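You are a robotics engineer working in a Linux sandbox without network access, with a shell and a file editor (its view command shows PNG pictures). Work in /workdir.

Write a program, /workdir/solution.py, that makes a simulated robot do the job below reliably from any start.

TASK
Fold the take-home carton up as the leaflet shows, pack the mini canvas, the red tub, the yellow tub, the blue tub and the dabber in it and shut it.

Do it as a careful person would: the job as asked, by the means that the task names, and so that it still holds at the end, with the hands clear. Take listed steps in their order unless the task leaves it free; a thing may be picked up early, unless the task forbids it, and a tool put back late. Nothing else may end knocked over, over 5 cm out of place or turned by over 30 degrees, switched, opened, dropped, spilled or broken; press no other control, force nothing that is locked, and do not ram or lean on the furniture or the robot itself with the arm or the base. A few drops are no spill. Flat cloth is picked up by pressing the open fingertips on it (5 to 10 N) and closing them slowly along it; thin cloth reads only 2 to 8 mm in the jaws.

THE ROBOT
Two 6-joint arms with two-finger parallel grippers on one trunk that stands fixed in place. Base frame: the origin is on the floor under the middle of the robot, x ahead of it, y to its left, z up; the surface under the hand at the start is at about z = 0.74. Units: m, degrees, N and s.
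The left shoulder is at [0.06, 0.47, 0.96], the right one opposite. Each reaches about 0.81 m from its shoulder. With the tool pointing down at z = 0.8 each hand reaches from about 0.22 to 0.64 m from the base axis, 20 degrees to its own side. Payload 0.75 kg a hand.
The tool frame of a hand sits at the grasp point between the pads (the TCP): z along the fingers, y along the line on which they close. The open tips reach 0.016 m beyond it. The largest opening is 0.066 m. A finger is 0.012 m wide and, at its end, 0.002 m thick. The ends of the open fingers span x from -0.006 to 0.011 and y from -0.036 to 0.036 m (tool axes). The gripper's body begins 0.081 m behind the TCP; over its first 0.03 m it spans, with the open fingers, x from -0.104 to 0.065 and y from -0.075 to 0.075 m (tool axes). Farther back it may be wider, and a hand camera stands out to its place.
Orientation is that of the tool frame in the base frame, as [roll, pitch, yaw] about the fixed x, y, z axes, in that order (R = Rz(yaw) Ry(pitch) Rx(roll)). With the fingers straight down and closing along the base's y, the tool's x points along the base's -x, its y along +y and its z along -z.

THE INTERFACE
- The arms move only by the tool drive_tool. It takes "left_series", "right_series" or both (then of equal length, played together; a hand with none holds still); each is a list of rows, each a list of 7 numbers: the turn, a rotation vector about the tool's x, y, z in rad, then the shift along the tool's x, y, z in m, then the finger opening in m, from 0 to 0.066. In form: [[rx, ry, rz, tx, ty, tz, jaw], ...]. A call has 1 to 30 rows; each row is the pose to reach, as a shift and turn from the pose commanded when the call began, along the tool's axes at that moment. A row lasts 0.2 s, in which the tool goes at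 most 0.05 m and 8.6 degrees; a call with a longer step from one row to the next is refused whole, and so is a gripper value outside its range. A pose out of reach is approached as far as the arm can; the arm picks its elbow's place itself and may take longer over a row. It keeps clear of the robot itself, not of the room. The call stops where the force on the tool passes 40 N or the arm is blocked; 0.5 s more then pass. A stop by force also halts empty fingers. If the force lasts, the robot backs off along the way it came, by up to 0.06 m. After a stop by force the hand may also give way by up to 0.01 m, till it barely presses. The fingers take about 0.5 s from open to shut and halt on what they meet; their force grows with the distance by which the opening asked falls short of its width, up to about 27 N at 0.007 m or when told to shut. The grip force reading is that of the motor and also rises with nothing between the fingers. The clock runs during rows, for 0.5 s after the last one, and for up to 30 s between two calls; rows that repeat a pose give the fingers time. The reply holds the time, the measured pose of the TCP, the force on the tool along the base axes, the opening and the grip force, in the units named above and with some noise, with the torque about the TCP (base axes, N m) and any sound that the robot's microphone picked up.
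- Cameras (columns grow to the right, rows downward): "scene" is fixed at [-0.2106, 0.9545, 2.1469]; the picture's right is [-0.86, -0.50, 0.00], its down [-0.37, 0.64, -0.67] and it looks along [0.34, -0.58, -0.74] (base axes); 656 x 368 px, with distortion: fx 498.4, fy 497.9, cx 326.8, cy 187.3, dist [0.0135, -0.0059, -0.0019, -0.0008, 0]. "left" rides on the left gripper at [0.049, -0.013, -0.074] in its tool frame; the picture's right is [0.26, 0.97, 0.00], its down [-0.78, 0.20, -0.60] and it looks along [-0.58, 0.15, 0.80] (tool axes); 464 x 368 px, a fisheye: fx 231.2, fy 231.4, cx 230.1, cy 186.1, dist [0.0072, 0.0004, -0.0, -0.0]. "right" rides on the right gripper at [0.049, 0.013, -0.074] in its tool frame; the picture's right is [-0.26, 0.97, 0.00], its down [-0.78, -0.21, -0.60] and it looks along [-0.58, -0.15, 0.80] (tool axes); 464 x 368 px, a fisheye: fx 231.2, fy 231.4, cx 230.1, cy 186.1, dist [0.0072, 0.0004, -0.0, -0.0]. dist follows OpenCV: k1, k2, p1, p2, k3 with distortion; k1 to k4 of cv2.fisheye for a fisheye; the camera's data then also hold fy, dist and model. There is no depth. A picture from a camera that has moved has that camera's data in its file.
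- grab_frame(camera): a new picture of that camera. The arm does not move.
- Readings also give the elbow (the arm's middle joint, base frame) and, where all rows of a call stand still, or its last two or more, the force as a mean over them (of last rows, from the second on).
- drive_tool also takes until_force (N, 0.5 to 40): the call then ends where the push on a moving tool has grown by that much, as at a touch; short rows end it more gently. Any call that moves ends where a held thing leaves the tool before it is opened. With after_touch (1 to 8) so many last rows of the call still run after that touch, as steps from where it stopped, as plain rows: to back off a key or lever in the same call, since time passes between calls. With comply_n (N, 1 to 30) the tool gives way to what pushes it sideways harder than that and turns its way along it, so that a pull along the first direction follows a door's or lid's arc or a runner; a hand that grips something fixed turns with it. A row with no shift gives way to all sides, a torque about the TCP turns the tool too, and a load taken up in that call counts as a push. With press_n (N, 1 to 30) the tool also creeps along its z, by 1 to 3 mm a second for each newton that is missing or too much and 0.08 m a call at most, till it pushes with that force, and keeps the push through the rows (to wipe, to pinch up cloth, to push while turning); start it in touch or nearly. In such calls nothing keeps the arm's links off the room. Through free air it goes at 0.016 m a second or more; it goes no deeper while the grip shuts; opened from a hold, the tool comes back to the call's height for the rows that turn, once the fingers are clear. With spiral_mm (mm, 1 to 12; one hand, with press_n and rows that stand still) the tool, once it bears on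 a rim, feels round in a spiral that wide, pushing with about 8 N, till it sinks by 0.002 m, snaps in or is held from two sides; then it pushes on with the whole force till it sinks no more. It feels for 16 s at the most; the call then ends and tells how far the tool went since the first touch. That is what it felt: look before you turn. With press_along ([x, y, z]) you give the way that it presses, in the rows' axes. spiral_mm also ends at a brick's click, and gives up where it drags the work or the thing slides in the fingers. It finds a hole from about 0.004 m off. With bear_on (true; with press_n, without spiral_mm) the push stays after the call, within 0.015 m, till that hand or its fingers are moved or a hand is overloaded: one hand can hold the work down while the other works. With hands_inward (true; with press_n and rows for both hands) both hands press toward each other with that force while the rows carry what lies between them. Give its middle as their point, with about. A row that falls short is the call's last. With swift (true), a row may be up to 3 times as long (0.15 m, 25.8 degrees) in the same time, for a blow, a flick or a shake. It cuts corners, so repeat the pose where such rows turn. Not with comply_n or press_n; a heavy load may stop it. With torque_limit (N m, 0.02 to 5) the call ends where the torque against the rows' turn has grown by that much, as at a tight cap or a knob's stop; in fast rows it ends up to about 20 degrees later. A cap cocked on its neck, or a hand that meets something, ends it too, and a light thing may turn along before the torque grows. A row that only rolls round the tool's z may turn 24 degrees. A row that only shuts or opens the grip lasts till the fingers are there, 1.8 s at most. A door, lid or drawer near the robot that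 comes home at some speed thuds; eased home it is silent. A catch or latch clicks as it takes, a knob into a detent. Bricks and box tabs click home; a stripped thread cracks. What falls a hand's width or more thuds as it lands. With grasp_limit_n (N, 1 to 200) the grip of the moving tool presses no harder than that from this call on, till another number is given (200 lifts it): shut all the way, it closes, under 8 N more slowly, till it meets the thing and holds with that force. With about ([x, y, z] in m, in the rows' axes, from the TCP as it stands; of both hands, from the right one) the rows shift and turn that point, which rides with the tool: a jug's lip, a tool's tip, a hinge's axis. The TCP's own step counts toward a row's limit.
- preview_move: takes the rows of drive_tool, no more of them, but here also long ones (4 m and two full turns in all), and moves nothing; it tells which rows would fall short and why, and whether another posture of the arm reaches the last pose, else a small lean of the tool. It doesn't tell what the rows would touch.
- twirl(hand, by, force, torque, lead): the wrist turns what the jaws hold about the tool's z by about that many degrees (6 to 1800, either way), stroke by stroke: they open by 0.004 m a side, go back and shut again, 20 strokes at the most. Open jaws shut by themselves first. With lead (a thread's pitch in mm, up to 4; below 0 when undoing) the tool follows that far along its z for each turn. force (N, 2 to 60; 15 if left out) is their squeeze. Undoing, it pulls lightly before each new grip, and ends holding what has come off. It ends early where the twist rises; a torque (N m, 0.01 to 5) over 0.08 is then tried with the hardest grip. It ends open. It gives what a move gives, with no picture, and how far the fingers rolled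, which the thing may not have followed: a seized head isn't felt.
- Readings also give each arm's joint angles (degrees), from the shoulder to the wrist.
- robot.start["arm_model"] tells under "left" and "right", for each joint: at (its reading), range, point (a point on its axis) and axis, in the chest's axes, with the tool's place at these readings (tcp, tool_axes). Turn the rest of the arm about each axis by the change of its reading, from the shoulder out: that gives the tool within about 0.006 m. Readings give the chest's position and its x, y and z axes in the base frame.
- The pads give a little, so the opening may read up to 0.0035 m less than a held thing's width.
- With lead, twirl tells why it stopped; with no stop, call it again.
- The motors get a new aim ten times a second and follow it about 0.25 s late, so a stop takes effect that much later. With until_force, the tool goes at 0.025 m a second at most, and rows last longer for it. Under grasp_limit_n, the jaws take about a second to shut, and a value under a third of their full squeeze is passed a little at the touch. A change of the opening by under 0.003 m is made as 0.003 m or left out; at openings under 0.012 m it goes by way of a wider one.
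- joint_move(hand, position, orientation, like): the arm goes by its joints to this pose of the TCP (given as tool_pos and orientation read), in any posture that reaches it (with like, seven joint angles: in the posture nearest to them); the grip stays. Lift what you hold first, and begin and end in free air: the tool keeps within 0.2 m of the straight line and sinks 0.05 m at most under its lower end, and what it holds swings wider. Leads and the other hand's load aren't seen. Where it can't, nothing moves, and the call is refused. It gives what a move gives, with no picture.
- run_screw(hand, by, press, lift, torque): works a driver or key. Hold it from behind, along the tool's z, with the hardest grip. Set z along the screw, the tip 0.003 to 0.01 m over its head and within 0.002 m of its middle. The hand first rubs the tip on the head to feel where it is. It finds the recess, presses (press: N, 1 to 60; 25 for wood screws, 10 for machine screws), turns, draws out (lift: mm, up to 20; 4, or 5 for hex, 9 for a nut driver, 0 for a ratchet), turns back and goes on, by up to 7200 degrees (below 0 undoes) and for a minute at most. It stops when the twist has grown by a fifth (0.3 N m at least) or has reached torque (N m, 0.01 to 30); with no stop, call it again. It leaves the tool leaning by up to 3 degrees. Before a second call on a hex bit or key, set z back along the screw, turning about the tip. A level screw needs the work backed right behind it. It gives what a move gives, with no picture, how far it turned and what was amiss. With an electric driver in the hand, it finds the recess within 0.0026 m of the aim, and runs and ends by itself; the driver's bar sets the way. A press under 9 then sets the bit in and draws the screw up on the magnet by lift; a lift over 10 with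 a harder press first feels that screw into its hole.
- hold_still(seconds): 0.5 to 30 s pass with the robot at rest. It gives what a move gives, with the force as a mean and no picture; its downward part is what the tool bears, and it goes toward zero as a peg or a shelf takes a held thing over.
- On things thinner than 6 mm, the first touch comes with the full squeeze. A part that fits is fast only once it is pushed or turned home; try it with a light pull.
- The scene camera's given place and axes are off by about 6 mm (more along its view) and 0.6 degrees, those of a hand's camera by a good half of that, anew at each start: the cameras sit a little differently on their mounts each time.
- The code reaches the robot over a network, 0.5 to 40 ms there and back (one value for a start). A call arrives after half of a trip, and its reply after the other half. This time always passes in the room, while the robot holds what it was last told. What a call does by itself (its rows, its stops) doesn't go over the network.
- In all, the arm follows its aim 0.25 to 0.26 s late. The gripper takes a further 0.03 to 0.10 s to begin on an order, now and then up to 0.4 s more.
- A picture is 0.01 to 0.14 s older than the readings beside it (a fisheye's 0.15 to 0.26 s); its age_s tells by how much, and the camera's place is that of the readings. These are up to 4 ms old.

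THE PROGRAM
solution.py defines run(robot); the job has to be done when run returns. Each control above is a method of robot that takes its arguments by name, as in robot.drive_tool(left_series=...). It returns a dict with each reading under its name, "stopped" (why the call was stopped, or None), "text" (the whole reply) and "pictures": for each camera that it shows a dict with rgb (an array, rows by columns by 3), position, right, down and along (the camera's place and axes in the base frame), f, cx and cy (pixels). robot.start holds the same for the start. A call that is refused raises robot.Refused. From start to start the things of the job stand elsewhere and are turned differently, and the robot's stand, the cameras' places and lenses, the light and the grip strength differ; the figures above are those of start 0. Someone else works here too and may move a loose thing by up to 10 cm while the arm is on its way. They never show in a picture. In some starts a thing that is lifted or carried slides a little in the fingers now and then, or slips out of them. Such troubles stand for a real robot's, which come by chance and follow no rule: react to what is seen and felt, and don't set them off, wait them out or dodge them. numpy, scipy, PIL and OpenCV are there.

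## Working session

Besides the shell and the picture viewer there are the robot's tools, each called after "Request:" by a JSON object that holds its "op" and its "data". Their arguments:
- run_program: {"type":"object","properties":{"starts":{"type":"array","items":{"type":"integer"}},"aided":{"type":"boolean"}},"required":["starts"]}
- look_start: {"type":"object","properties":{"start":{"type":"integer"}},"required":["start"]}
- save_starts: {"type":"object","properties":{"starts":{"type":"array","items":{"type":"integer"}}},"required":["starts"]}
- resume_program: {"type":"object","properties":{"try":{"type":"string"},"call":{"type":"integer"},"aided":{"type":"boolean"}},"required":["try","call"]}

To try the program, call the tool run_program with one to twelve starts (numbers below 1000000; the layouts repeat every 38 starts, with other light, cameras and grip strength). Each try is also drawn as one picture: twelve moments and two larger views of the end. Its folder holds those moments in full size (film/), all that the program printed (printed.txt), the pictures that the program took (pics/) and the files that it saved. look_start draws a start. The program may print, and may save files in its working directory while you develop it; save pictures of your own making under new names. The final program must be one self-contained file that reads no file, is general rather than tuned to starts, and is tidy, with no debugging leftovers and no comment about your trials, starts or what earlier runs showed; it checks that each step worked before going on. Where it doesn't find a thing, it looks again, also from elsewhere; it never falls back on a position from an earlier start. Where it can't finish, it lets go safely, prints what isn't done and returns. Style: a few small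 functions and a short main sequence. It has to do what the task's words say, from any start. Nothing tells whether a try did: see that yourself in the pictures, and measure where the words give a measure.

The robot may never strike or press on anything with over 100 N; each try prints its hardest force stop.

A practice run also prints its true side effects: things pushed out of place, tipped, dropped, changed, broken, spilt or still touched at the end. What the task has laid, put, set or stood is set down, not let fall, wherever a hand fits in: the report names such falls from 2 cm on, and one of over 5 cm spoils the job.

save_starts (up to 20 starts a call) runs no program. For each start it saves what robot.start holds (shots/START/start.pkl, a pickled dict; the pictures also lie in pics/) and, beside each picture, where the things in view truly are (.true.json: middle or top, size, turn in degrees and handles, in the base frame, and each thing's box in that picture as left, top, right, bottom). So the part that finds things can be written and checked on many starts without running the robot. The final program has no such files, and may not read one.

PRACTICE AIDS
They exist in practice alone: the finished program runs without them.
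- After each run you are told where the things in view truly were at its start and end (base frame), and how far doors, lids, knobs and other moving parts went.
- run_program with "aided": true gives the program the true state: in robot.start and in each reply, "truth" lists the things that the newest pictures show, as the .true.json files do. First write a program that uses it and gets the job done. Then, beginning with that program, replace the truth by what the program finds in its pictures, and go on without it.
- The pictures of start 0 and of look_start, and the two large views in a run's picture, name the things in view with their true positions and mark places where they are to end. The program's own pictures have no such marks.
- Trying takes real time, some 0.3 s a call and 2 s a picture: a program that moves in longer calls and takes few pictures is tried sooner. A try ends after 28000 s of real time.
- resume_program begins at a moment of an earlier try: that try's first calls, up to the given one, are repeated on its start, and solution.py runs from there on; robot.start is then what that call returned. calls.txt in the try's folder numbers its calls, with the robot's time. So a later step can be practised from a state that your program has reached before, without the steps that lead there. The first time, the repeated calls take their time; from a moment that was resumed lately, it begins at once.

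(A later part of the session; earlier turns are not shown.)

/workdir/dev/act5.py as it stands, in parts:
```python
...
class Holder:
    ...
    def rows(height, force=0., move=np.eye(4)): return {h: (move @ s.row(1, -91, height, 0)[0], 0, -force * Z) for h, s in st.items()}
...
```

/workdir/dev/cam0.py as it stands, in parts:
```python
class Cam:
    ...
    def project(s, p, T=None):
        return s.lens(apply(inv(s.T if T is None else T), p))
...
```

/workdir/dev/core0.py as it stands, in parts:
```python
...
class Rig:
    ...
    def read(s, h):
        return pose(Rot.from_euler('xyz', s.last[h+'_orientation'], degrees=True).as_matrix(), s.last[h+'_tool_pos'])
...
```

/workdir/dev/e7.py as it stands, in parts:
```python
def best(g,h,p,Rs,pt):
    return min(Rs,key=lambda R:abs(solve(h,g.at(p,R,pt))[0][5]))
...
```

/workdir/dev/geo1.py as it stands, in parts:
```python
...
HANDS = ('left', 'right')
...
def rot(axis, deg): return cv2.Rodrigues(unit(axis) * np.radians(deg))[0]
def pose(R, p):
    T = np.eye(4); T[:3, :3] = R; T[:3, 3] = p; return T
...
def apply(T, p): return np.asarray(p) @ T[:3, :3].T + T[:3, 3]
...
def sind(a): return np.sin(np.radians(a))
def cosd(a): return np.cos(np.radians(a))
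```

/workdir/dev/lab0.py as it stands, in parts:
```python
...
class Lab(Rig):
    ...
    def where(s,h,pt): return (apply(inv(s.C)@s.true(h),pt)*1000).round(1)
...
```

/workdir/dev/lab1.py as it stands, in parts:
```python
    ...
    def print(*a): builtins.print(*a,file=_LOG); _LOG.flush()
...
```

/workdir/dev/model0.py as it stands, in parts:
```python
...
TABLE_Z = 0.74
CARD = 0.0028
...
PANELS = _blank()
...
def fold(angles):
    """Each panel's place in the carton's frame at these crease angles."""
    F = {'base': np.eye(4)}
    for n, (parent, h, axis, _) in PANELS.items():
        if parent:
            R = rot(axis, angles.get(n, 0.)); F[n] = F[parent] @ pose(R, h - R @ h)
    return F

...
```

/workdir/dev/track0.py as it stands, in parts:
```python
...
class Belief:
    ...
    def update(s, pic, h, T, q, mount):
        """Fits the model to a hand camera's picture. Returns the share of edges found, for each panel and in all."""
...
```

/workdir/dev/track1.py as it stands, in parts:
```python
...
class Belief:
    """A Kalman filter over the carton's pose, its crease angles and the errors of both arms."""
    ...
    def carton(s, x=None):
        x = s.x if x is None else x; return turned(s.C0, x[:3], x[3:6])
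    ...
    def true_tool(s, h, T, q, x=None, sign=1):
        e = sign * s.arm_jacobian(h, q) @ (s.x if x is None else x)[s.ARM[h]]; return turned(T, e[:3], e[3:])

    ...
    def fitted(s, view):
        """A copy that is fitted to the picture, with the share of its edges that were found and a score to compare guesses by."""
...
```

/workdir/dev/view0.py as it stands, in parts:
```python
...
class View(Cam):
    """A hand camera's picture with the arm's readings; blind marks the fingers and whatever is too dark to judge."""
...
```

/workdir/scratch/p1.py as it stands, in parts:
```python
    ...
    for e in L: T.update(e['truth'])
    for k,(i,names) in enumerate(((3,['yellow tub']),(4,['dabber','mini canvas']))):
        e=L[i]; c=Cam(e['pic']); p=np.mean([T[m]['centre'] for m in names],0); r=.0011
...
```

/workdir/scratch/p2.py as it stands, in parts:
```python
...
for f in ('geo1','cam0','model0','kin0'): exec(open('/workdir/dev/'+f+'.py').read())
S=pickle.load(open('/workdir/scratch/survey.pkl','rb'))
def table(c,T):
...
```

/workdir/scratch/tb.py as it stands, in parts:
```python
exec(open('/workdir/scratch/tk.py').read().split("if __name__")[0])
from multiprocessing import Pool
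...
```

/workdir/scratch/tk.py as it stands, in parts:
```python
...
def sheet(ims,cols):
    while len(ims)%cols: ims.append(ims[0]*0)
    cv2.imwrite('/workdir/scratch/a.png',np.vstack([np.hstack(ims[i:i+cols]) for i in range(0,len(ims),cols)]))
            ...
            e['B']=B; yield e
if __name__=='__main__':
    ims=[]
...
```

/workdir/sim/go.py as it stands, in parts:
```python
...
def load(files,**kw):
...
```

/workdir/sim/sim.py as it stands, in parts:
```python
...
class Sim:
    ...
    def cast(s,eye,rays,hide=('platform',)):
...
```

View /workdir/scratch/a.png

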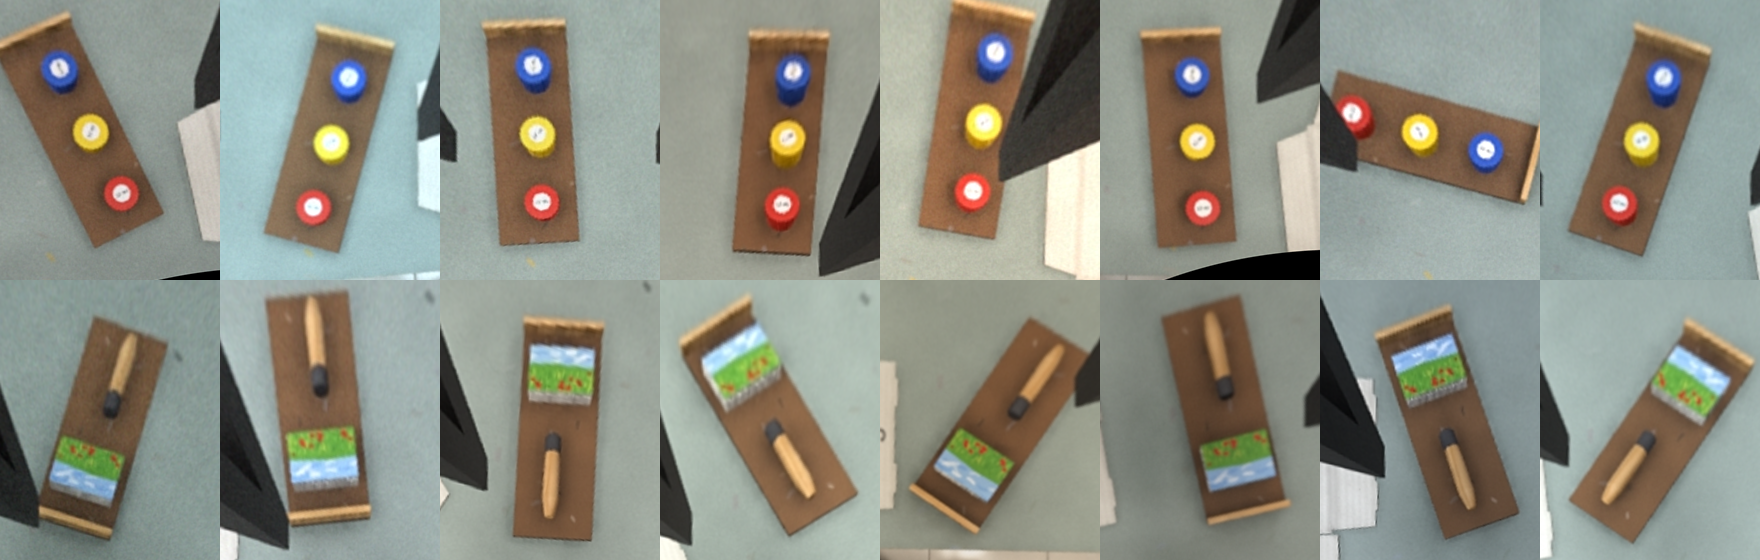

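```bash
cd /workdir; cat > dev/eye1.py <<'EOF'
# Colours by how much redder (a), yellower (b) and brighter (v) than the table they are, in logarithms.
COLOURS = dict(table=lambda a, b, v: (abs(a) < .035) & (abs(b) < .08),
               card=lambda a, b, v: (a > .04) & (a < .18) & (abs(b) < .16),
               board=lambda a, b, v: (a > .2) & (a < .55) & (b > .08) & (b < .65),
               wood=lambda a, b, v: (a > .2) & (a < .55) & (b > .15) & (b < .65) & (v > -.3),
               dark=lambda a, b, v: (a < .2) & (abs(b) < .25) & (v < -.45),
               red=lambda a, b, v: a > .62,
               yellow=lambda a, b, v: (a > 0) & (a < .5) & (b > .7),
               blue=lambda a, b, v: (a < -.1) & (b < -.42),
               sky=lambda a, b, v: (a < .06) & (b < -.09) & (b > -.42) & (v > -.2),
               grass=lambda a, b, v: (a < -.1) & (b > .35))

def prism(outline, low, high): return np.array([(x, y, z) for x, y in outline for z in (low, high)]) / 1000
def block(x0, x1, y0, y1, low, high): return prism(itertools.product((x0, x1), (y0, y1)), low, high)
TUB = prism([(18 * cosd(a), 18 * sind(a)) for a in range(0, 360, 30)], 0, 20)
SHAPES = {'mini canvas': [('sky', block(-35, 35, 4, 25, 16, 16)), ('grass', block(-35, 35, -25, 2, 16, 16))],
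          'red tub': [('red', TUB)], 'yellow tub': [('yellow', TUB)], 'blue tub': [('blue', TUB)],
          'dabber': [('wood', block(-45, 24, -7.5, 7.5, 8.5, 8.5)), ('dark', block(26, 45, -8, 8, 8.5, 8.5))],
          'board': [('board', block(-120, 120, -45, 45, 0, 6))]}

def carton_shape(angles):
    return [('card', apply(F, prism(PANELS[n][3] * 1000, 0, CARD * 1000))) for n, F in fold(angles).items()]

def table_tint(views):
    """The table's colour in one camera: the greener of the plain greys ahead."""
    ahead = np.array(list(itertools.product(np.arange(.36, .75, .006), np.arange(-.6, .6, .006), [TABLE_Z]))); found = []
    for view in views:
        uv = view.project(ahead); uv = uv[np.linalg.norm(uv - view.c, axis=1) < 175].astype(int)
        c = cv2.blur(view.log, (3, 3))[uv[:, 1], uv[:, 0]]; c = c[(c.min(1) > 4.2) & (np.ptp(c, axis=1) < .4)]; green = c[:, 1] - c[:, 0]
        found.append(c[green > np.percentile(green, 60)])
    c = np.vstack(found); return np.median(c - c.mean(1, keepdims=True), 0)

def evidence(view, colour):
    """For each pixel 1 where it has this colour, -1 where it has another and 0 where that can't be told."""
    c = cv2.GaussianBlur(view.log, (0, 0), 0.8) - view.tint; a, b, v = c[..., 0] - c[..., 1], c[..., 1] - c[..., 2], c.mean(2)
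    table = COLOURS['table'](a, b, v) & (view.blind == 0); v = v - np.median(v[table] if table.sum() > 2000 else v[view.blind == 0] - .3)
    unknown = view.fingers > 0 if colour == 'dark' else (view.fingers > 0) | COLOURS['dark'](a, b, v + .25)
    return np.where(unknown, 0, 2. * COLOURS[colour](a, b, v) - 1).astype(np.float32)

def plan_view(view, picture, centre, cells, size):
    """A picture as it falls on the level plane through centre; rows run along x."""
    k = np.arange(-cells, cells + 1) * size
    uv = view.project(centre + np.stack(np.broadcast_arrays(k[:, None], k, 0.), -1)).astype(np.float32)
    return cv2.remap(picture, uv[..., 0], uv[..., 1], cv2.INTER_LINEAR)

def find(views, shape, near, reach, yaws, size):
    """Where on the level of near a shape's coloured outlines match these views best: (score up to 1, pose)."""
    points = np.vstack([p for _, p in shape]); centre = near + Z * np.median(points[:, 2]); colours = {c for c, _ in shape}
    half = int((np.linalg.norm(points[:, :2], axis=1).max() + .6 * np.ptp(points[:, 2])) / size) + 8; cells = int(reach / size); best = -1, None
    maps = [{c: plan_view(view, evidence(view, c), centre, cells + half, size) for c in colours} for view in views]
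    for yaw in yaws:
        R = rot(Z, yaw); total = seen = 0
        for view, planes in zip(views, maps):
            eye = view.T[:3, 3]; masks = {c: np.zeros((2 * half + 1,) * 2, np.float32) for c in colours}
            for c, p in shape:
                rays = p @ R.T + near - eye; cast = (eye - centre + rays * (centre[2] - eye[2]) / np.minimum(rays[:, 2:], -.02)) / size + half
                cv2.fillConvexPoly(masks[c], cv2.convexHull((cast[:, 1::-1] * 16).astype(np.int32)), 1, shift=4)
            whole = np.max(list(masks.values()), 0); around = cv2.dilate(whole, np.ones((11, 11))) - whole
            for c, mask in masks.items():
                kernel = (mask / mask.sum() - around / around.sum()) / (2 * len(colours))
                total = total + cv2.matchTemplate(planes[c], kernel, cv2.TM_CCORR); seen = seen + cv2.matchTemplate(abs(planes[c]), abs(kernel), cv2.TM_CCORR)
        score = total / (seen + .1); i, j = np.unravel_index(score.argmax(), score.shape)
        if score[i, j] > best[0]: best = score[i, j], pose(R, near + size * np.array([i - cells, j - cells, 0]))
    return best

def yaw_of(T): return np.degrees(np.arctan2(T[1, 0], T[0, 0]))

def table_edge(views):
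    """How far ahead the table begins."""
    centre = np.array([.3, 0, TABLE_Z]); rows = sum(plan_view(view, evidence(view, 'table'), centre, 125, .004) for view in views).sum(1)
    step = np.convolve(rows, [1] * 6 + [-1] * 6, 'same')[90:150]
    return centre[0] + (step.argmax() + 90 - 125.5) * .004
EOF
cat > scratch/p3.py <<'EOF'
exec(open('/workdir/scratch/tk.py').read().split("if __name__")[0]); exec(open('/workdir/dev/eye1.py').read())
S=pickle.load(open('/workdir/scratch/survey.pkl','rb')); EDGE=[.258,.205,.255,.35,.254,.307,.278,.25,.268,.264,.257,.257,.23,.257,.21,.268,.307,.275,.275,.268]; ims=[]
for n,L in S.items():
    T={}
    for e in L: T.update(e['truth'])
    V=[View(e['pic'],e['cam'],e['read'],e['q'],.066,e['mount']) for e in L if e['cam']!='scene']
    for h in HANDS:
        t=table_tint([v for v in V if v.hand==h])
        for v in V:
            if v.hand==h: v.tint=t; v.T=v.read@v.mount
    out=f'{n:2} edge {table_edge(V):.3f}/{EDGE[n]}'; t0=time.time()
    def rep(name,r,t,mod=360,add=0): 
        global out; out+=f" | {name} {r[0]:.2f} {((r[1][:2,3]-t['centre'][:2])*1000).round().astype(int)} {(yaw_of(r[1])-t['yaw']+add+mod/2)%mod-mod/2:.0f}"
    rep('carton',find(V[:2],carton_shape({}),np.array([.43,-.1,.74]),.2,range(-48,49,4),.005),T['carton']); t1=time.time()
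    for k,(b,names) in enumerate((('tub board',['red tub','yellow tub','blue tub']),('canvas board',['mini canvas','dabber']))):
        W=V[k::2]; near=np.array([.48,.41*(1-2*k),.74])
        rep('b',find(W,SHAPES['board'],near,.22,range(0,180,6),.004),T[b],180,90)
        for m in names: rep(m[0],find(W[1:],SHAPES[m],near+Z*.006,.26,range(0,360,12) if k else [0],.0025),T[m],360 if k else 1)
    print(out,f'{t1-t0:.1f} {time.time()-t1:.1f}')
    e=sum(plan_view(v,evidence(v,'table'),np.array([.45,0,.74]),160,.004) for v in V)[::-1,::-1][80:250]; ims.append(cv2.resize((128+40*e).clip(0,255).astype(np.uint8),None,fx=1.4,fy=1.4))
sheet(ims,3)
EOF
python3 scratch/p3.py
```

```text
 1 edge 0.234/0.205 | carton 0.79 [-4 12] -8 | b 0.57 [20 26] 1 | r 0.70 [124 177] 0 | y 0.70 [ 62 141] 0 | b 0.70 [ -1 106] 0 | b 0.54 [-16   8] 2 | m 0.68 [ -19 -198] -100 | d 0.70 [-1  5] 2 0.2 0.6
 8 edge 0.270/0.268 | carton 0.60 [4 8] 5 | b 0.60 [113 215] 50 | r 0.71 [ 94 118] 0 | y 0.71 [ 27 142] 0 | b 0.71 [-41 166] 0 | b 0.60 [ -19 -276] -34 | m 0.68 [ -41 -207] 62 | d 0.70 [-376   20] -136 0.2 0.5
 9 edge 0.262/0.264 | carton 0.65 [-2 -5] -3 | b 0.65 [ 8 15] 4 | r 0.71 [ 74 123] 0 | y 0.71 [  2 121] 0 | b 0.71 [-70 118] 0 | b 0.56 [-7 -7] -7 | m 0.68 [ -93 -189] 65 | d 0.70 [  -2 -204] 95 0.3 0.6
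10 edge 0.258/0.257 | carton 0.68 [ 2 -1] 7 | b 0.54 [-90 261] 88 | r 0.71 [-54 192] 0 | y 0.71 [-126  196] 0 | b 0.71 [-198  200] 0 | b 0.61 [-43 -28] 3 | m 0.68 [-154   99] 135 | d 0.72 [-266   94] 21 0.2 0.5
11 edge 0.274/0.257 | carton 0.58 [ -6 -34] 28 | b 0.52 [ 74 295] 38 | r 0.70 [ 52 217] 0 | y 0.70 [-19 227] 0 | b 0.70 [-91 237] 0 | b 0.58 [ -3 -20] -3 | m 0.68 [ 97 132] 15 | d 0.74 [ -4 -18] -3 0.3 0.6
14 edge 0.226/0.21 | carton 0.61 [20 -7] 5 | b 0.63 [ 2 19] 0 | r 0.71 [140 186] 0 | y 0.71 [ 68 178] 0 | b 0.71 [ -3 172] 0 | b 0.62 [ 104 -202] -41 | m 0.69 [ 80 169] -17 | d 0.76 [ 13 -17] 1 0.3 0.6
15 edge 0.266/0.268 | carton 0.65 [17  5] 2 | b 0.69 [ 6 11] 3 | r 0.69 [ -22 -237] 0 | y 0.71 [-7 99] 0 | b 0.71 [ 12 169] 0 | b 0.66 [  61 -272] -50 | m 0.68 [ -74 -225] 46 | d 0.71 [-176   30] 28 0.3 0.6
18 edge 0.258/0.275 | carton 0.54 [-3 -8] 2 | b 0.62 [-5 12] 4 | r 0.71 [ 22 110] 0 | y 0.71 [-45 137] 0 | b 0.71 [-112  164] 0 | b 0.68 [ -4 -13] -2 | m 0.68 [-62 160] -164 | d 0.71 [-172   94] -50 0.3 0.5
```

View /workdir/scratch/a.png

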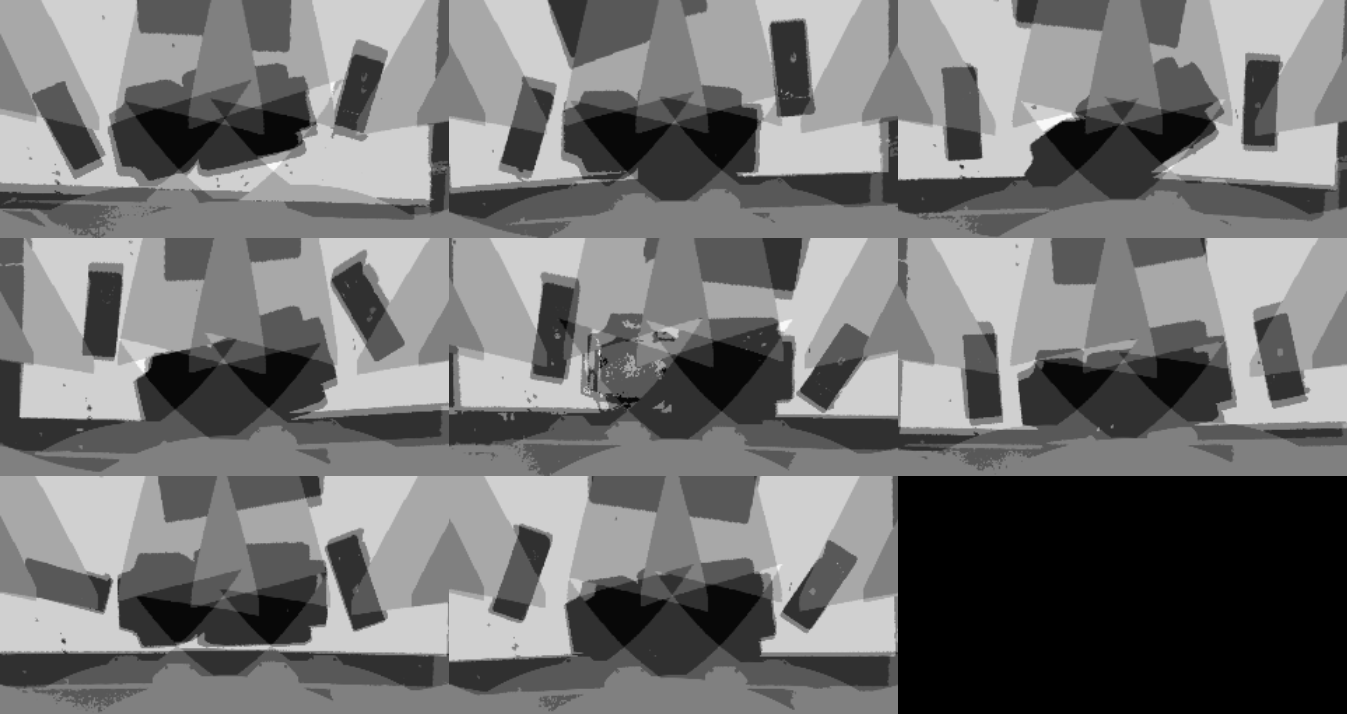

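```bash
cd /workdir; python3 - <<'EOF'
s=open('/workdir/dev/eye1.py').read()
s=s.replace("""COLOURS = dict(table=lambda a, b, v: (abs(a) < .035) & (abs(b) < .08),
               card=lambda a, b, v: (a > .04) & (a < .18) & (abs(b) < .16),""","""COLOURS = dict(table=lambda a, b, v: (abs(a) < .035) & (abs(b) < .08) & (v < .3),
               card=lambda a, b, v: ((a > .04) | (v > .3)) & (a < .18) & (abs(b) < .16),""")
s=s.replace("""    table = COLOURS['table'](a, b, v) & (view.blind == 0); v = v""","""    table = COLOURS['table'](a, b, 0) & (view.blind == 0) & (view.rgb.max(2) < 240); v = v""")
a=s.index("        R = rot(Z, yaw); total"); b=s.index("        if score[i, j] > best[0]")
s=s[:a]+"""        R = rot(Z, yaw); sums = {c: 0 for c in colours}
        for view, planes in zip(views, maps):
            eye = view.T[:3, 3]; masks = {c: np.zeros((2 * half + 1,) * 2, np.float32) for c in colours}
            for c, p in shape:
                rays = p @ R.T + near - eye; cast = (eye - centre + rays * (centre[2] - eye[2]) / np.minimum(rays[:, 2:], -.02)) / size + half
                cv2.fillConvexPoly(masks[c], cv2.convexHull((cast[:, 1::-1] * 16).astype(np.int32)), 1, shift=4)
            whole = np.max(list(masks.values()), 0); around = cv2.dilate(whole, np.ones((11, 11))) - whole
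            for c, mask in masks.items():
                sums[c] += np.array([cv2.matchTemplate(plane, k / k.sum(), cv2.TM_CCORR) for k in (mask, around) for plane in (np.maximum(planes[c], 0), abs(planes[c]))])
        score = np.mean([hit / (seen + .15) - (spilt + .05) / (seen_around + .1) for hit, seen, spilt, seen_around in sums.values()], 0)
        i, j = np.unravel_index(score.argmax(), score.shape)
"""+s[b:]
open('/workdir/dev/eye1.py','w').write(s)
s=open('/workdir/scratch/p3.py').read()
s=s.replace("""    rep('carton',find(V[:2],carton_shape({}),np.array([.43,-.1,.74]),.2,range(-48,49,4),.005),T['carton']); t1=time.time()
""","""    r=find(V[:2],carton_shape({}),np.array([.43,-.1,.74]),.2,range(-48,49,4),.005); rep('carton',r,T['carton'])
    B=Belief(r[1])
    for v in V: B=B.fitted(v); out+=f' {B.share:.2f}'
    for v in V: v.T=B.true_tool(v.hand,v.read,v.q)@v.mount
    rep('ekf',(table_edge(V),B.carton()),T['carton']); out+=f' e{table_edge(V):.3f}'; t1=time.time()
""")
open('/workdir/scratch/p3.py','w').write(s)
EOF
python3 scratch/p3.py
```

```text
 1 edge 0.234/0.205 | carton 0.72 [-4 12] -8 0.96 0.92 0.92 0.90 | ekf 0.21 [-3 -3] -0 e0.210 | b 0.62 [ 0 -2] 1 | r 0.46 [-6 -6] 0 | y 0.47 [-1 -4] 0 | b 0.37 [-1 -4] 0 | b 0.60 [-8 -4] 2 | m 0.55 [-9 -2] -4 | d 0.62 [-6 -3] 2 1.0 1.2
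 8 edge 0.270/0.268 | carton 0.49 [4 8] 5 0.94 0.84 0.91 0.80 | ekf 0.26 [-4 -3] -0 e0.258 | b 0.60 [ 5 -5] 2 | r 0.45 [-4 -3] 0 | y 0.41 [ 2 -4] 0 | b 0.33 [-1 -6] 0 | b 0.59 [-7 -4] 2 | m 0.52 [-11  -5] 2 | d 0.60 [-8 -5] -4 1.1 1.2
 9 edge 0.262/0.264 | carton 0.53 [ 3 -5] -3 0.94 0.91 0.90 0.90 | ekf 0.26 [-1  0] -0 e0.262 | b 0.59 [ 4 -1] -2 | r 0.47 [-1  1] 0 | y 0.46 [-1 -2] 0 | b 0.42 [2 1] 0 | b 0.60 [ 1 -3] -1 | m 0.48 [-3 -1] -7 | d 0.53 [1 1] -1 1.0 1.2
10 edge 0.258/0.257 | carton 0.54 [ 2 -1] 7 0.95 0.89 0.91 0.86 | ekf 0.26 [0 0] 0 e0.262 | b 0.54 [ 6 -3] -2 | r 0.59 [ 1 -1] 0 | y 0.57 [ 4 -2] 0 | b 0.46 [ 2 -2] 0 | b 0.55 [5 4] -3 | m 0.47 [ 1 -1] 3 | d 0.57 [2 2] -3 1.1 1.3
11 edge 0.274/0.257 | carton 0.37 [ 19 -14] -4 0.92 0.92 0.75 0.88 | ekf 0.26 [-2  2] 1 e0.258 | b 0.57 [-2 -1] 2 | r 0.47 [-5 -1] 0 | y 0.44 [-6 -1] 0 | b 0.37 [-3  2] 0 | b 0.53 [1 4] 3 | m 0.58 [-1  4] 3 | d 0.62 [2 2] -3 1.1 1.2
14 edge 0.226/0.21 | carton 0.43 [ 25 -17] 5 0.89 0.91 0.94 0.80 | ekf 0.21 [-4 -5] -0 e0.214 | b 0.63 [ 6 -5] 0 | r 0.44 [-2 -6] 0 | y 0.44 [ 1 -7] 0 | b 0.33 [ 0 -6] 0 | b 0.57 [-8 -2] 1 | m 0.57 [-10  -4] -5 | d 0.60 [-9 -2] 1 1.0 1.1
15 edge 0.266/0.268 | carton 0.56 [22  0] 2 0.96 0.94 0.91 0.90 | ekf 0.26 [-1 -1] 0 e0.262 | b 0.58 [ 2 -1] 3 | r 0.50 [ 3 -2] 0 | y 0.54 [ 1 -1] 0 | b 0.36 [-1 -3] 0 | b 0.57 [1 0] -2 | m 0.53 [-4  0] -2 | d 0.53 [1 2] 4 1.1 1.2
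18 edge 0.258/0.275 | carton 0.39 [ 7 -8] -2 0.95 0.89 0.91 0.85 | ekf 0.26 [2 2] 0 e0.262 | b 0.56 [3 0] -2 | r 0.55 [-1  0] 0 | y 0.55 [-1 -1] 0 | b 0.43 [ 1 -1] 0 | b 0.61 [ 4 -1] -2 | m 0.49 [0 0] -8 | d 0.59 [3 1] -2 1.0 1.3
```

```bash
cd /workdir; sed -i 's/score = np.mean(\[hit \/ (seen + .15) - (spilt + .05) \/ (seen_around + .1) for hit, seen, spilt, seen_around in sums.values()\], 0)/each = [hit \/ (seen + .15) - (spilt + .05) \/ (seen_around + .1) for hit, seen, spilt, seen_around in sums.values()]; score = (np.mean(each, 0) + np.min(each, 0)) \/ 2/' dev/eye1.py
cat > scratch/p4.py <<'EOF'
exec(open('/workdir/scratch/tk.py').read().split("if __name__")[0]); exec(open('/workdir/dev/eye1.py').read())
S=pickle.load(open('/workdir/scratch/survey.pkl','rb')); rows=[[],[],[],[]]
PAINT=dict(table=(90,110,90),card=(255,255,255),board=(30,60,110),wood=(90,170,230),dark=(20,20,20),red=(0,0,255),yellow=(0,255,255),blue=(255,0,0),sky=(255,220,150),grass=(0,200,0))
for n,L in S.items():
    T={}
    for e in L: T.update(e['truth'])
    V=[View(e['pic'],e['cam'],e['read'],e['q'],.066,e['mount']) for e in L if e['cam']!='scene']
    for k,names in enumerate((['yellow tub'],['dabber','mini canvas'])):
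        v=V[2+k]; v.tint=table_tint(V[k::2]); v.T=v.read@v.mount; im=np.zeros_like(v.rgb)+np.uint8([160,0,160])
        for c,col in PAINT.items(): im[evidence(v,c)>0]=col
        p=np.mean([T[m]['centre'] for m in names],0)
        rows[k].append(plan_view(v,im,p,125,.0011)[::-1,::-1][:,30:-30])
        if k==0:
            uv=v.project(np.array(T['blue tub']['centre'])+[[.014*np.cos(a),.014*np.sin(a),.01] for a in range(6)]+[0,0,0]).astype(int); c=cv2.GaussianBlur(v.log,(0,0),.8)[uv[:,1],uv[:,0]]-v.tint; print(n,(c[:,0]-c[:,1]).round(2),(c[:,1]-c[:,2]).round(2),v.rgb[uv[0,1],uv[0,0]])
cv2.imwrite('/workdir/scratch/a.png',np.vstack([np.hstack(r) for r in rows[:2]]))
EOF
python3 scratch/p4.py
```

```text
1 [ 0.15  0.01 -0.34  0.32  0.34  0.36] [-0.21 -0.21 -0.71  0.13  0.22  0.22] [82 74 91]
8 [ 0.24 -0.12  0.06  0.02 -0.12  0.3 ] [-0.11 -0.59 -0.04 -0.13 -0.55  0.07] [92 85 96]
9 [ 0.15  0.06 -0.08 -0.36  0.36  0.36] [-0.25 -0.08 -0.33 -0.77  0.24  0.24] [ 95  86 111]
10 [ 0.36  0.36  0.35  0.08 -0.01 -0.09] [ 0.36  0.27  0.27 -0.32 -0.23 -0.5 ] [104  72  43]
11 [-0.   -0.01 -0.34  0.23  0.37  0.33] [-0.16 -0.22 -0.74 -0.17  0.26  0.11] [255 255 255]
14 [ 0.35 -0.19  0.07 -0.32  0.34  0.33] [ 0.23 -0.56 -0.04 -0.68  0.27  0.24] [109  78  54]
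15 [-0.18  0.08 -0.02 -0.27  0.34  0.36] [-0.63 -0.02 -0.22 -0.68  0.19  0.24] [ 67  92 186]
18 [ 0.34 -0.12  0.08 -0.36  0.36  0.36] [ 0.22 -0.57 -0.04 -0.68  0.22  0.24] [86 68 50]
```

View /workdir/scratch/a.png

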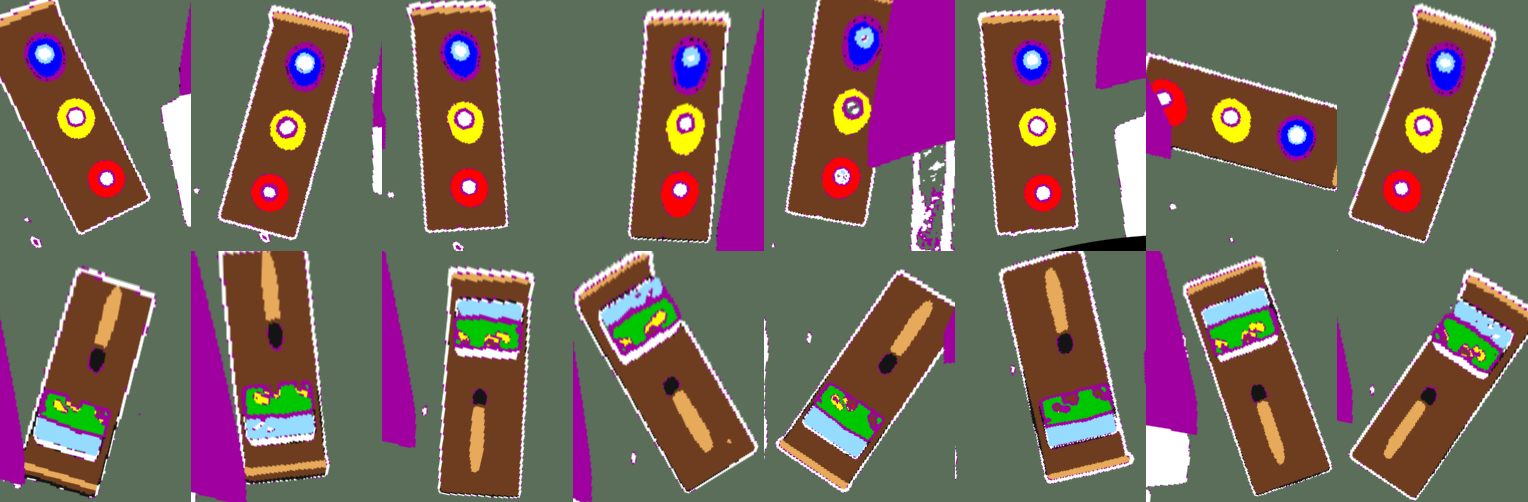

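```bash
cd /workdir; sed -i 's/blue=lambda a, b, v: (a < -.1) & (b < -.42)/blue=lambda a, b, v: (a < .12) \& (b < -.33)/; s/grass=lambda a, b, v: (a < -.1) & (b > .35)/grass=lambda a, b, v: (a < .17) \& (b > .35)/; s/(b < .65) & (v > -.3)/(b < .65) \& (v > -.36)/' dev/eye1.py; python3 scratch/p3.py | cut -d'|' -f4-; for s in 8 9 1 10 15; do echo == $s; grep -E ' (over|one|two|laid) t|bears.*\] [0-9]|stance (side|wing|flap).* tilt -10' runs/032_start$s/log.txt | head -14| cut -c1-190; done; grep -E ' (laid) t' runs/032_start8/log.txt | cut -c1-190
```

```text
 b 0.62 [ 0 -2] 1 | r 0.46 [-6 -6] 0 | y 0.47 [-1 -4] 0 | b 0.53 [-1 -4] 0 | b 0.60 [-8 -4] 2 | m 0.64 [-9 -2] -4 | d 0.63 [-6 -1] 2 1.2 1.4
 b 0.60 [ 5 -5] 2 | r 0.45 [-4 -3] 0 | y 0.41 [ 2 -4] 0 | b 0.52 [-1 -6] 0 | b 0.59 [-7 -4] 2 | m 0.61 [-11  -5] 2 | d 0.61 [-8 -5] -4 1.2 1.2
 b 0.59 [ 4 -1] -2 | r 0.47 [-1  1] 0 | y 0.46 [-1 -2] 0 | b 0.60 [2 1] 0 | b 0.60 [ 1 -3] -1 | m 0.54 [-3 -1] 5 | d 0.49 [1 1] -1 1.2 1.3
 b 0.54 [ 6 -3] -2 | r 0.59 [ 1 -1] 0 | y 0.57 [ 4 -2] 0 | b 0.61 [ 2 -2] 0 | b 0.55 [5 4] -3 | m 0.53 [ 1 -1] 3 | d 0.51 [2 2] -3 1.1 1.3
 b 0.57 [-2 -1] 2 | r 0.47 [-5 -1] 0 | y 0.44 [-6 -1] 0 | b 0.55 [-6 -1] 0 | b 0.53 [1 4] 3 | m 0.66 [-1  4] 3 | d 0.64 [2 2] -3 1.2 1.3
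 b 0.63 [ 6 -5] 0 | r 0.44 [-2 -6] 0 | y 0.44 [ 1 -7] 0 | b 0.49 [ 5 -6] 0 | b 0.57 [-8 -2] 1 | m 0.65 [-10  -4] -5 | d 0.61 [-9 -2] 1 1.1 1.3
 b 0.58 [ 2 -1] 3 | r 0.50 [ 3 -2] 0 | y 0.54 [ 1 -1] 0 | b 0.49 [ 2 -3] 0 | b 0.57 [1 0] -2 | m 0.60 [-4  0] -2 | d 0.51 [1 2] 4 1.1 1.3
 b 0.56 [3 0] -2 | r 0.55 [-1  0] 0 | y 0.55 [-1 -1] 0 | b 0.61 [ 1 -1] 0 | b 0.61 [ 4 -1] -2 | m 0.54 [0 0] -8 | d 0.58 [5 1] -2 1.1 1.3
== 8
#68 over t=68.9 | r [65 -63 26] e[7 -5 5] F[9 1 4] gap 0.0/26 | sideR=136 fearR=-3 bearR=-3 | [0.411, -0.107, 0.741] -1.0 0
#74 one t=73.3 | r [58 -62 10] e[1 -6 -6] F[8 -3 29] gap 0.0/26 | sideR=161 fearR=-79 bearR=-79 | [0.41, -0.107, 0.741] -1.0 0
  bears 17.3 reads [ 9.  0. 28.] 18.9 reads [-7.  7. 25.]
#79 two t=77.4 | r [57 -62 11] e[-0 -6 -6] F[9 1 28] gap 0.0/26 | | [0.41, -0.106, 0.741] -2.0 0
  bears 22.0 reads [ 9. -2. 29.] 21.9 reads [-5.  7. 32.]
#82 two t=78.9 | r [57 -62 11] e[-0 -6 -6] F[9 -2 29] gap 0.0/26 | | [0.41, -0.106, 0.741] -2.0 0
#137 over t=146.4 | r [-66 -55 23] e[-7 0 1] F[-13 -6 11] gap 0.0/27 | sideL=139 fearL=-9 | [0.407, -0.098, 0.741] 4.0 0
#140 one t=148.5 | r [-63 -55 18] e[-6 0 1] F[-13 -8 26] gap 0.0/26 | sideL=149 fearL=-33 | [0.408, -0.098, 0.741] 4.0 0
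  bears 16.6 reads [-10.  -5.  24.] 11.1 reads [-7.  6. 25.]
#144 two t=151.8 | r [-60 -55 12] e[-2 1 -5] F[-10 -4 24] gap 0.0/26 | sideL=160 fearL=-72 | [0.409, -0.097, 0.741] 4.0 0
  bears 20.4 reads [-15.  -8.  31.] 15.0 reads [-13.  10.  30.]
#146 two t=152.6 | r [-59 -55 12] e[-2 1 -5] F[-16 -7 31] gap 0.0/26 | | [0.409, -0.097, 0.741] 4.0 0
#149 laid t=156.7 | r [-116 -56  65] e[0 -2 -2] F[5 4 -4] gap 0.0/25 | sideL=94 fearL=-39 | [0.412, -0.099, 0.741] 4.0 0
#235 over t=264.6 | r [-3 -187  38] e[2 -13 -6] F[7 -4 -5] gap 0.0/23 | hold 22 | front=21 top=6 inner=5 | [0.419, -0.103, 0.741] 3.0 0
== 9
#71 over t=72.0 | r [64 -60 26] e[6 -3 5] F[11 3 4] gap 0.0/21 | sideL=20 sideR=136 fearR=-3 bearR=-3 | [0.398, -0.107, 0.741] -2.0 0
#96 over t=97.1 | r [64 -62 24] e[5 -6 2] F[12 1 7] gap 0.0/6 | sideR=139 fearR=-7 bearR=-7 | [0.403, -0.098, 0.741] 0.0 0
#102 one t=101.5 | r [56 -62 11] e[1 -7 -6] F[7 -5 32] gap 0.0/6 | sideR=162 fearR=-79 bearR=-79 | [0.403, -0.099, 0.741] 0.0 0
  bears 16.7 reads [ 9. -0. 24.] 14.3 reads [-4. 12. 27.]
#108 two t=106.7 | r [57 -61 10] e[-1 -7 -7] F[9 0 24] gap 0.0/7 | | [0.402, -0.099, 0.741] -1.0 0
  bears 21.0 reads [ 8. -3. 33.] 16.5 reads [-4. 13. 30.]
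#110 two t=107.5 | r [57 -61 10] e[-1 -7 -7] F[8 -3 33] gap 0.0/7 | | [0.402, -0.099, 0.741] -1.0 0
#143 over t=145.1 | r [-66 -56 22] e[-7 1 1] F[-13 -9 16] gap 0.0/0 | sideL=141 fearL=-12 bearL=-12 sideR=96 bearR=-44 | [0.39, -0.105, 0.741] -2.0 0
#149 one t=149.6 | r [-60 -56 12] e[-4 -1 -6] F[-16 -8 27] gap 0.0/0 | sideL=161 fearL=-79 bearL=-79 | [0.391, -0.105, 0.741] -2.0 0
  bears 14.8 reads [-9. -4. 23.] 13.0 reads [-9.  7. 22.]
#153 two t=152.9 | r [-60 -56 12] e[-2 -0 -5] F[-9 -4 23] gap 0.0/0 | fearL=-74 bearL=-66 fearR=-44 | [0.393, -0.105, 0.741] -2.0 0
  bears 20.6 reads [-11.  -5.  29.] 16.0 reads [-11.  10.  30.]
#156 two t=154.4 | r [-60 -56 12] e[-1 -0 -5] F[-11 -6 29] gap 0.0/0 | | [0.393, -0.105, 0.741] -2.0 0
#159 laid t=158.4 | r [-115 -56  68] e[2 -1 0] F[5 6 -4] gap 0.0/0 | sideL=95 fearL=-42 bearL=-41 | [0.396, -0.107, 0.741] -2.0 0
== 1
#78 over t=77.0 | r [64 -59 27] e[6 -4 5] F[11 2 3] gap 0.0/20 | sideR=137 fearR=-4 bearR=-4 | [0.412, -0.1, 0.741] -2.0 0
#104 over t=102.2 | r [61 -61 25] e[3 -4 3] F[0 -6 13] gap 0.0/0 | sideR=140 fearR=-10 bearR=-10 | [0.404, -0.094, 0.741] -1.0 0
#109 one t=105.9 | r [54 -61 12] e[-1 -5 -5] F[6 -4 29] gap 0.0/0 | sideR=162 fearR=-79 bearR=-79 | [0.404, -0.094, 0.741] -1.0 0
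  bears 14.6 reads [ 7.  2. 26.] 14.3 reads [-8. 12. 23.]
#113 two t=109.2 | r [54 -61 12] e[-2 -5 -5] F[7 2 26] gap 0.0/0 | | [0.403, -0.094, 0.741] -1.0 0
  bears 18.1 reads [ 6. -4. 30.] 18.0 reads [-10.  12.  26.]
#115 two t=110.0 | r [54 -61 12] e[-2 -5 -5] F[6 -4 30] gap 0.0/0 | | [0.403, -0.094, 0.741] -1.0 0
#118 laid t=114.2 | r [109 -51 68] e[-5 1 -3] F[-9 -6 1] gap 0.3/0 | sideR=95 fearR=-44 bearR=-43 | [0.406, -0.092, 0.741] -3.0 0
#160 over t=168.3 | r [-67 -55 21] e[-6 -0 -1] F[-14 -8 13] gap 0.0/12 | sideL=141 fearL=-11 bearL=-11 | [0.409, -0.099, 0.741] 0.0 0
#163 one t=170.4 | r [-64 -55 17] e[-7 0 1] F[-17 -9 24] gap 0.0/13 | sideL=148 fearL=-31 bearL=-31 | [0.409, -0.099, 0.741] 0.0 0
  bears 13.9 reads [-12.  -4.  22.] 9.0 reads [-12.  12.  23.]
#166 two t=173.1 | r [-59 -56 12] e[-2 0 -5] F[-12 -5 22] gap 0.0/12 | sideL=160 fearL=-69 bearL=-66 | [0.411, -0.099, 0.741] -1.0 0
  bears 20.1 reads [-16.  -6.  30.] 17.3 reads [-9.  5. 32.]
#170 two t=175.4 | r [-60 -56 11] e[-1 0 -6] F[-16 -7 30] gap 0.0/12 | fearL=-73 | [0.412, -0.099, 0.741] -1.0 0
== 10
#89 over t=83.2 | r [66 -59 25] e[6 -2 4] F[9 2 4] gap 0.0/25 | sideL=5 sideR=136 fearR=-2 bearR=-2 | [0.401, -0.103, 0.741] 0.0 0
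#95 one t=87.6 | r [54 -60 12] e[-3 -6 -5] F[8 -2 26] gap 0.0/25 | sideR=162 fearR=-79 bearR=-79 | [0.4, -0.104, 0.741] -1.0 0
  bears 18.4 reads [12.  3. 25.] 15.8 reads [ 6. -3. 24.]
#101 two t=92.2 | r [55 -60 12] e[-4 -6 -5] F[12 3 25] gap 0.0/26 | | [0.398, -0.104, 0.741] -1.0 0
  bears 21.5 reads [11.  3. 30.] 20.4 reads [ 3.  1. 32.]
#105 two t=94.4 | r [55 -60 12] e[-4 -6 -6] F[11 3 30] gap 0.0/25 | | [0.398, -0.104, 0.741] -1.0 0
#108 laid t=98.5 | r [111 -52 67] e[-3 -4 -1] F[-9 -6 1] gap 0.0/26 | sideR=95 fearR=-45 bearR=-43 | [0.401, -0.103, 0.741] -3.0 0
#137 over t=133.5 | r [-65 -56 22] e[-5 0 1] F[-12 -8 16] gap 0.0/26 | sideL=143 fearL=-15 bearL=-15 | [0.407, -0.109, 0.741] -1.0 0
#143 one t=137.8 | r [-58 -56 12] e[-2 -1 -6] F[-9 -2 28] gap 0.0/25 | sideL=161 fearL=-79 bearL=-79 | [0.408, -0.109, 0.741] -1.0 0
  bears 21.0 reads [-10.  -3.  26.] 14.0 reads [-8.  5. 25.]
#147 two t=141.0 | r [-59 -57 13] e[0 -1 -5] F[-10 -3 26] gap 0.0/25 | fearL=-74 bearL=-66 | [0.411, -0.108, 0.741] -1.0 0
  bears 22.0 reads [-10.  -1.  26.] 18.0 reads [-10.   6.  29.]
#149 two t=141.8 | r [-59 -57 13] e[0 -1 -5] F[-10 -1 26] gap 0.0/25 | | [0.411, -0.108, 0.741] -1.0 0
#152 laid t=145.7 | r [-121 -55  75] e[1 -3 4] F[6 5 -3] gap 0.0/25 | sideL=94 fearL=-41 bearL=-41 | [0.413, -0.112, 0.741] -1.0 0
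== 15
#94 over t=88.5 | r [64 -58 27] e[4 -4 4] F[9 2 3] gap 0.0/20 | sideR=136 fearR=-2 bearR=-2 | [0.398, -0.094, 0.741] -1.0 0
#99 one t=92.1 | r [55 -58 12] e[0 -4 -5] F[8 -2 25] gap 0.0/20 | sideR=161 fearR=-78 bearR=-78 | [0.398, -0.095, 0.741] -1.0 0
  bears 18.1 reads [ 7. -0. 26.] 17.5 reads [ 5. -4. 25.]
#104 two t=96.1 | r [54 -58 12] e[-2 -4 -5] F[7 0 26] gap 0.0/19 | | [0.397, -0.095, 0.741] -1.0 0
  bears 22.0 reads [ 8. -2. 31.] 20.2 reads [-7. 10. 31.]
#107 two t=97.6 | r [54 -58 12] e[-2 -4 -5] F[8 -2 31] gap 0.0/20 | | [0.397, -0.095, 0.741] -1.0 0
#110 laid t=101.6 | r [110 -48 70] e[-5 1 -1] F[-10 -7  2] gap 0.0/20 | sideR=95 fearR=-44 bearR=-42 | [0.4, -0.094, 0.741] -4.0 0
#155 over t=154.2 | r [-67 -56 22] e[-7 1 -0] F[-13 -7 13] gap 0.0/9 | sideL=140 fearL=-8 bearL=-8 | [0.402, -0.102, 0.741] -3.0 0
#158 one t=156.2 | r [-64 -56 18] e[-8 -1 1] F[-17 -12 24] gap 0.0/9 | sideL=147 fearL=-27 bearL=-27 | [0.402, -0.102, 0.741] -3.0 0
  bears 14.9 reads [-8. -4. 23.] 9.0 reads [-6.  6. 25.]
#161 two t=158.7 | r [-62 -57 15] e[1 1 -3] F[-8 -4 23] gap 0.0/9 | sideL=155 fearL=-45 bearL=-45 | [0.411, -0.101, 0.741] -4.0 0
  bears 22.0 reads [-12.  -4.  27.] 15.5 reads [-10.  10.  32.]
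#164 two t=160.3 | r [-61 -56 12] e[3 1 -6] F[-12 -5 27] gap 0.0/9 | sideL=160 fearL=-71 bearL=-66 | [0.411, -0.102, 0.741] -4.0 0
#167 laid t=164.1 | r [-119 -55  72] e[2 1 4] F[4 6 -3] gap 0.0/9 | sideL=92 fearL=-36 bearL=-35 | [0.413, -0.104, 0.741] -4.0 0
#149 laid t=156.7 | r [-116 -56  65] e[0 -2 -2] F[5 4 -4] gap 0.0/25 | sideL=94 fearL=-39 | [0.412, -0.099, 0.741] 4.0 0
#337 laid t=356.8 | l [-103 265  68] e[1 -1 3] F[5 -6 -3] gap 0.0/25 | wingL=88 | [0.397, -0.159, 0.742] 2.0 0
#393 laid t=423.4 | l [104 265 58] e[-3 0 -4] F[-10  7  1] gap 0.0/11 | wingR=90 | [0.379, -0.165, 0.742] -1.0 0
#440 laid t=482.1 | l [5 346 66] e[-1 -1 2] F[5 -6 -3] gap 0.0/0 | flap=91 | [0.382, -0.161, 0.742] -1.0 0
```

```bash
cd /workdir; cat runs/035_start8/log.txt | cut -c1-190 | head -50; for r in 029_start10 029_start18 030_start15 031_start10 031_start18; do echo == $r; grep -E ' (lay|laid|pinch|over|one|two) t' runs/$r/log.txt | head -12| cut -c1-170; done
```

```text
 stance wingL right along 160 lean -30 tilt 0 side -1 score 8.9 comfort 12 room 26
 stance wingL left along 270 lean 8 tilt 0 side 1 score 9.7 comfort 17 room 29
 stance wingL right along 160 lean -30 tilt 0 side -1 score 8.9 comfort 12 room 26
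 see right hold 0.71 err [-1.7  3.1 -0.6] [ 2.3 -6.3 -3.4]
  bears 12.8 reads [-4. -5. 27.]
 see left lay 0.79 err [-0.1 -1.6 -5.9] [-2.3 -6.2  1.3]
over 172.0
rest 93.4
later 93.3
over 172.0
held 5 172.0
rest 102.4
later 102.4
over 172.0
held 25 172.0
rest 103.6
later 103.6
== mark 484 end
== 029_start10
== 029_start18
== 030_start15
#64 laid t=62.0 | r [-102 -51  74] e[1 1 3] F[7 5 -4] gap 0.0/19 | sideL=74 fearL=-11 bearL=-11 | [0.405, -0.074, 0.741] 3.0 0
#73 laid t=70.3 | r [-112 -54  74] e[1 1 3] F[5 6 -2] gap 0.0/19 | sideL=81 fearL=-31 bearL=-31 | [0.405, -0.074, 0.741] 3.0 0
#112 laid t=113.5 | r [96 -61 69] e[-2 2 -1] F[-9 -3 1] gap 0.0/12 | sideR=75 fearR=-6 bearR=-6 | [0.418, -0.074, 0.741] 5.0 0
#121 laid t=122.5 | r [97 -64 69] e[-2 1 -1] F[-12 -5  2] gap 0.0/12 | sideR=81 fearR=-13 bearR=-13 | [0.426, -0.071, 0.741] 9.0 0
== 031_start10
#70 over t=73.4 | r [-65 -57 20] e[-5 2 1] F[-17 -7 20] gap 0.0/19 | sideL=144 fearL=-19 bearL=-19 | [0.418, -0.078, 0.741] 5.0 0
#73 one t=75.4 | r [-63 -56 17] e[-8 -1 -2] F[-16 -10 23] gap 0.0/20 | sideL=151 fearL=-40 bearL=-40 | [0.418, -0.079, 0.741] 5.0 0
#76 two t=77.9 | r [-61 -56 13] e[2 -1 -7] F[-13 -3 23] gap 0.0/19 | sideL=160 fearL=-67 bearL=-70 | [0.425, -0.077, 0.741] 6.0 0
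#79 two t=79.4 | r [-61 -56 12] e[3 -1 -7] F[-14 -4 30] gap 0.0/18 | bearL=-74 | [0.426, -0.077, 0.741] 6.0 0
#82 laid t=83.5 | r [-119 -52  74] e[2 0 2] F[5 3 -4] gap 0.0/18 | sideL=93 fearL=-37 bearL=-38 | [0.428, -0.08, 0.741] 5.0 0
#145 over t=153.7 | r [63 -57 28] e[6 -1 5] F[5 -3 6] gap 0.0/23 | sideR=138 fearR=-6 bearR=-6 | [0.377, -0.062, 0.741] 0.0 0
#149 one t=156.5 | r [56 -57 15] e[1 -1 -4] F[10 -2 29] gap 0.0/23 | sideR=161 fearR=-72 bearR=-74 | [0.377, -0.062, 0.741] 0.0 0
#153 two t=160.1 | r [55 -57 15] e[1 -1 -4] F[4 -5 28] gap 0.0/22 | bearR=-76 | [0.377, -0.062, 0.741] 0.0 0
#155 two t=160.8 | r [55 -57 15] e[1 -1 -4] F[3 -7 29] gap 0.0/23 | | [0.377, -0.062, 0.741] 0.0 0
#158 laid t=165.0 | r [110 -54 68] e[-2 -0 -3] F[-8 -4 2] gap 0.0/23 | sideR=95 fearR=-40 bearR=-42 | [0.377, -0.064, 0.741] 0.0 0
#304 over t=334.5 | r [-5 -178  45] e[3 -3 1] F[1 -0 -6] gap 0.0/0 | hold 16 | front=30 top=6 inner=5 | [0.421, -0.075, 0.741] 4.0 0
#306 over t=335.7 | r [-7 -126  81] e[0 3 4] F[-7 -4 3] gap 0.0/0 | hold 13 | front=67 top=8 inner=7 sideL=84 fearL=86 fearR=87 | [0.421, -0.073, 0.741] 4.0 0
== 031_start18
#168 over t=170.2 | r [-68 -40 19] e[-7 -2 1] F[-17 -9 18] gap 0.0/26 | sideL=143 fearL=-17 bearL=-17 | [0.419, -0.079, 0.741] 5.0 0
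#171 one t=172.3 | r [-66 -41 16] e[-7 -6 -3] F[-21 -13 21] gap 0.0/26 | sideL=149 fearL=-34 bearL=-34 | [0.423, -0.079, 0.741] 5.0 0
#174 two t=174.8 | r [-64 -41 14] e[4 -3 -5] F[-13 -7 23] gap 0.0/26 | sideL=153 fearL=-46 bearL=-44 | [0.432, -0.075, 0.741] 5.0 0
#179 two t=177.8 | r [-65 -41 15] e[4 -2 -4] F[-9 -6 30] gap 0.0/26 | fearL=-51 | [0.433, -0.075, 0.741] 5.0 0
#182 laid t=181.9 | r [-118 -28  77] e[-0 -3 1] F[7 3 -4] gap 0.0/26 | sideL=90 fearL=-25 bearL=-22 | [0.422, -0.086, 0.741] 4.0 0
#239 over t=246.4 | r [62 -55 30] e[4 -1 5] F[6 -1 9] gap 0.0/18 | sideR=138 fearR=-5 bearR=-5 | [0.38, -0.068, 0.741] 1.0 0
#245 one t=250.7 | r [55 -55 16] e[-0 1 -3] F[8 -2 27] gap 0.0/19 | sideR=161 fearR=-74 bearR=-79 | [0.38, -0.068, 0.741] 1.0 0
#250 two t=254.7 | r [54 -54 16] e[-1 0 -4] F[8 -2 27] gap 0.0/19 | | [0.38, -0.069, 0.741] 1.0 0
#252 two t=255.5 | r [54 -54 16] e[-1 0 -4] F[5 -5 33] gap 0.0/19 | | [0.38, -0.069, 0.741] 1.0 0
#255 laid t=259.7 | r [109 -55 72] e[-4 -0 0] F[-10 -5  2] gap 0.0/18 | sideR=96 fearR=-42 bearR=-44 | [0.379, -0.069, 0.741] 1.0 0
```

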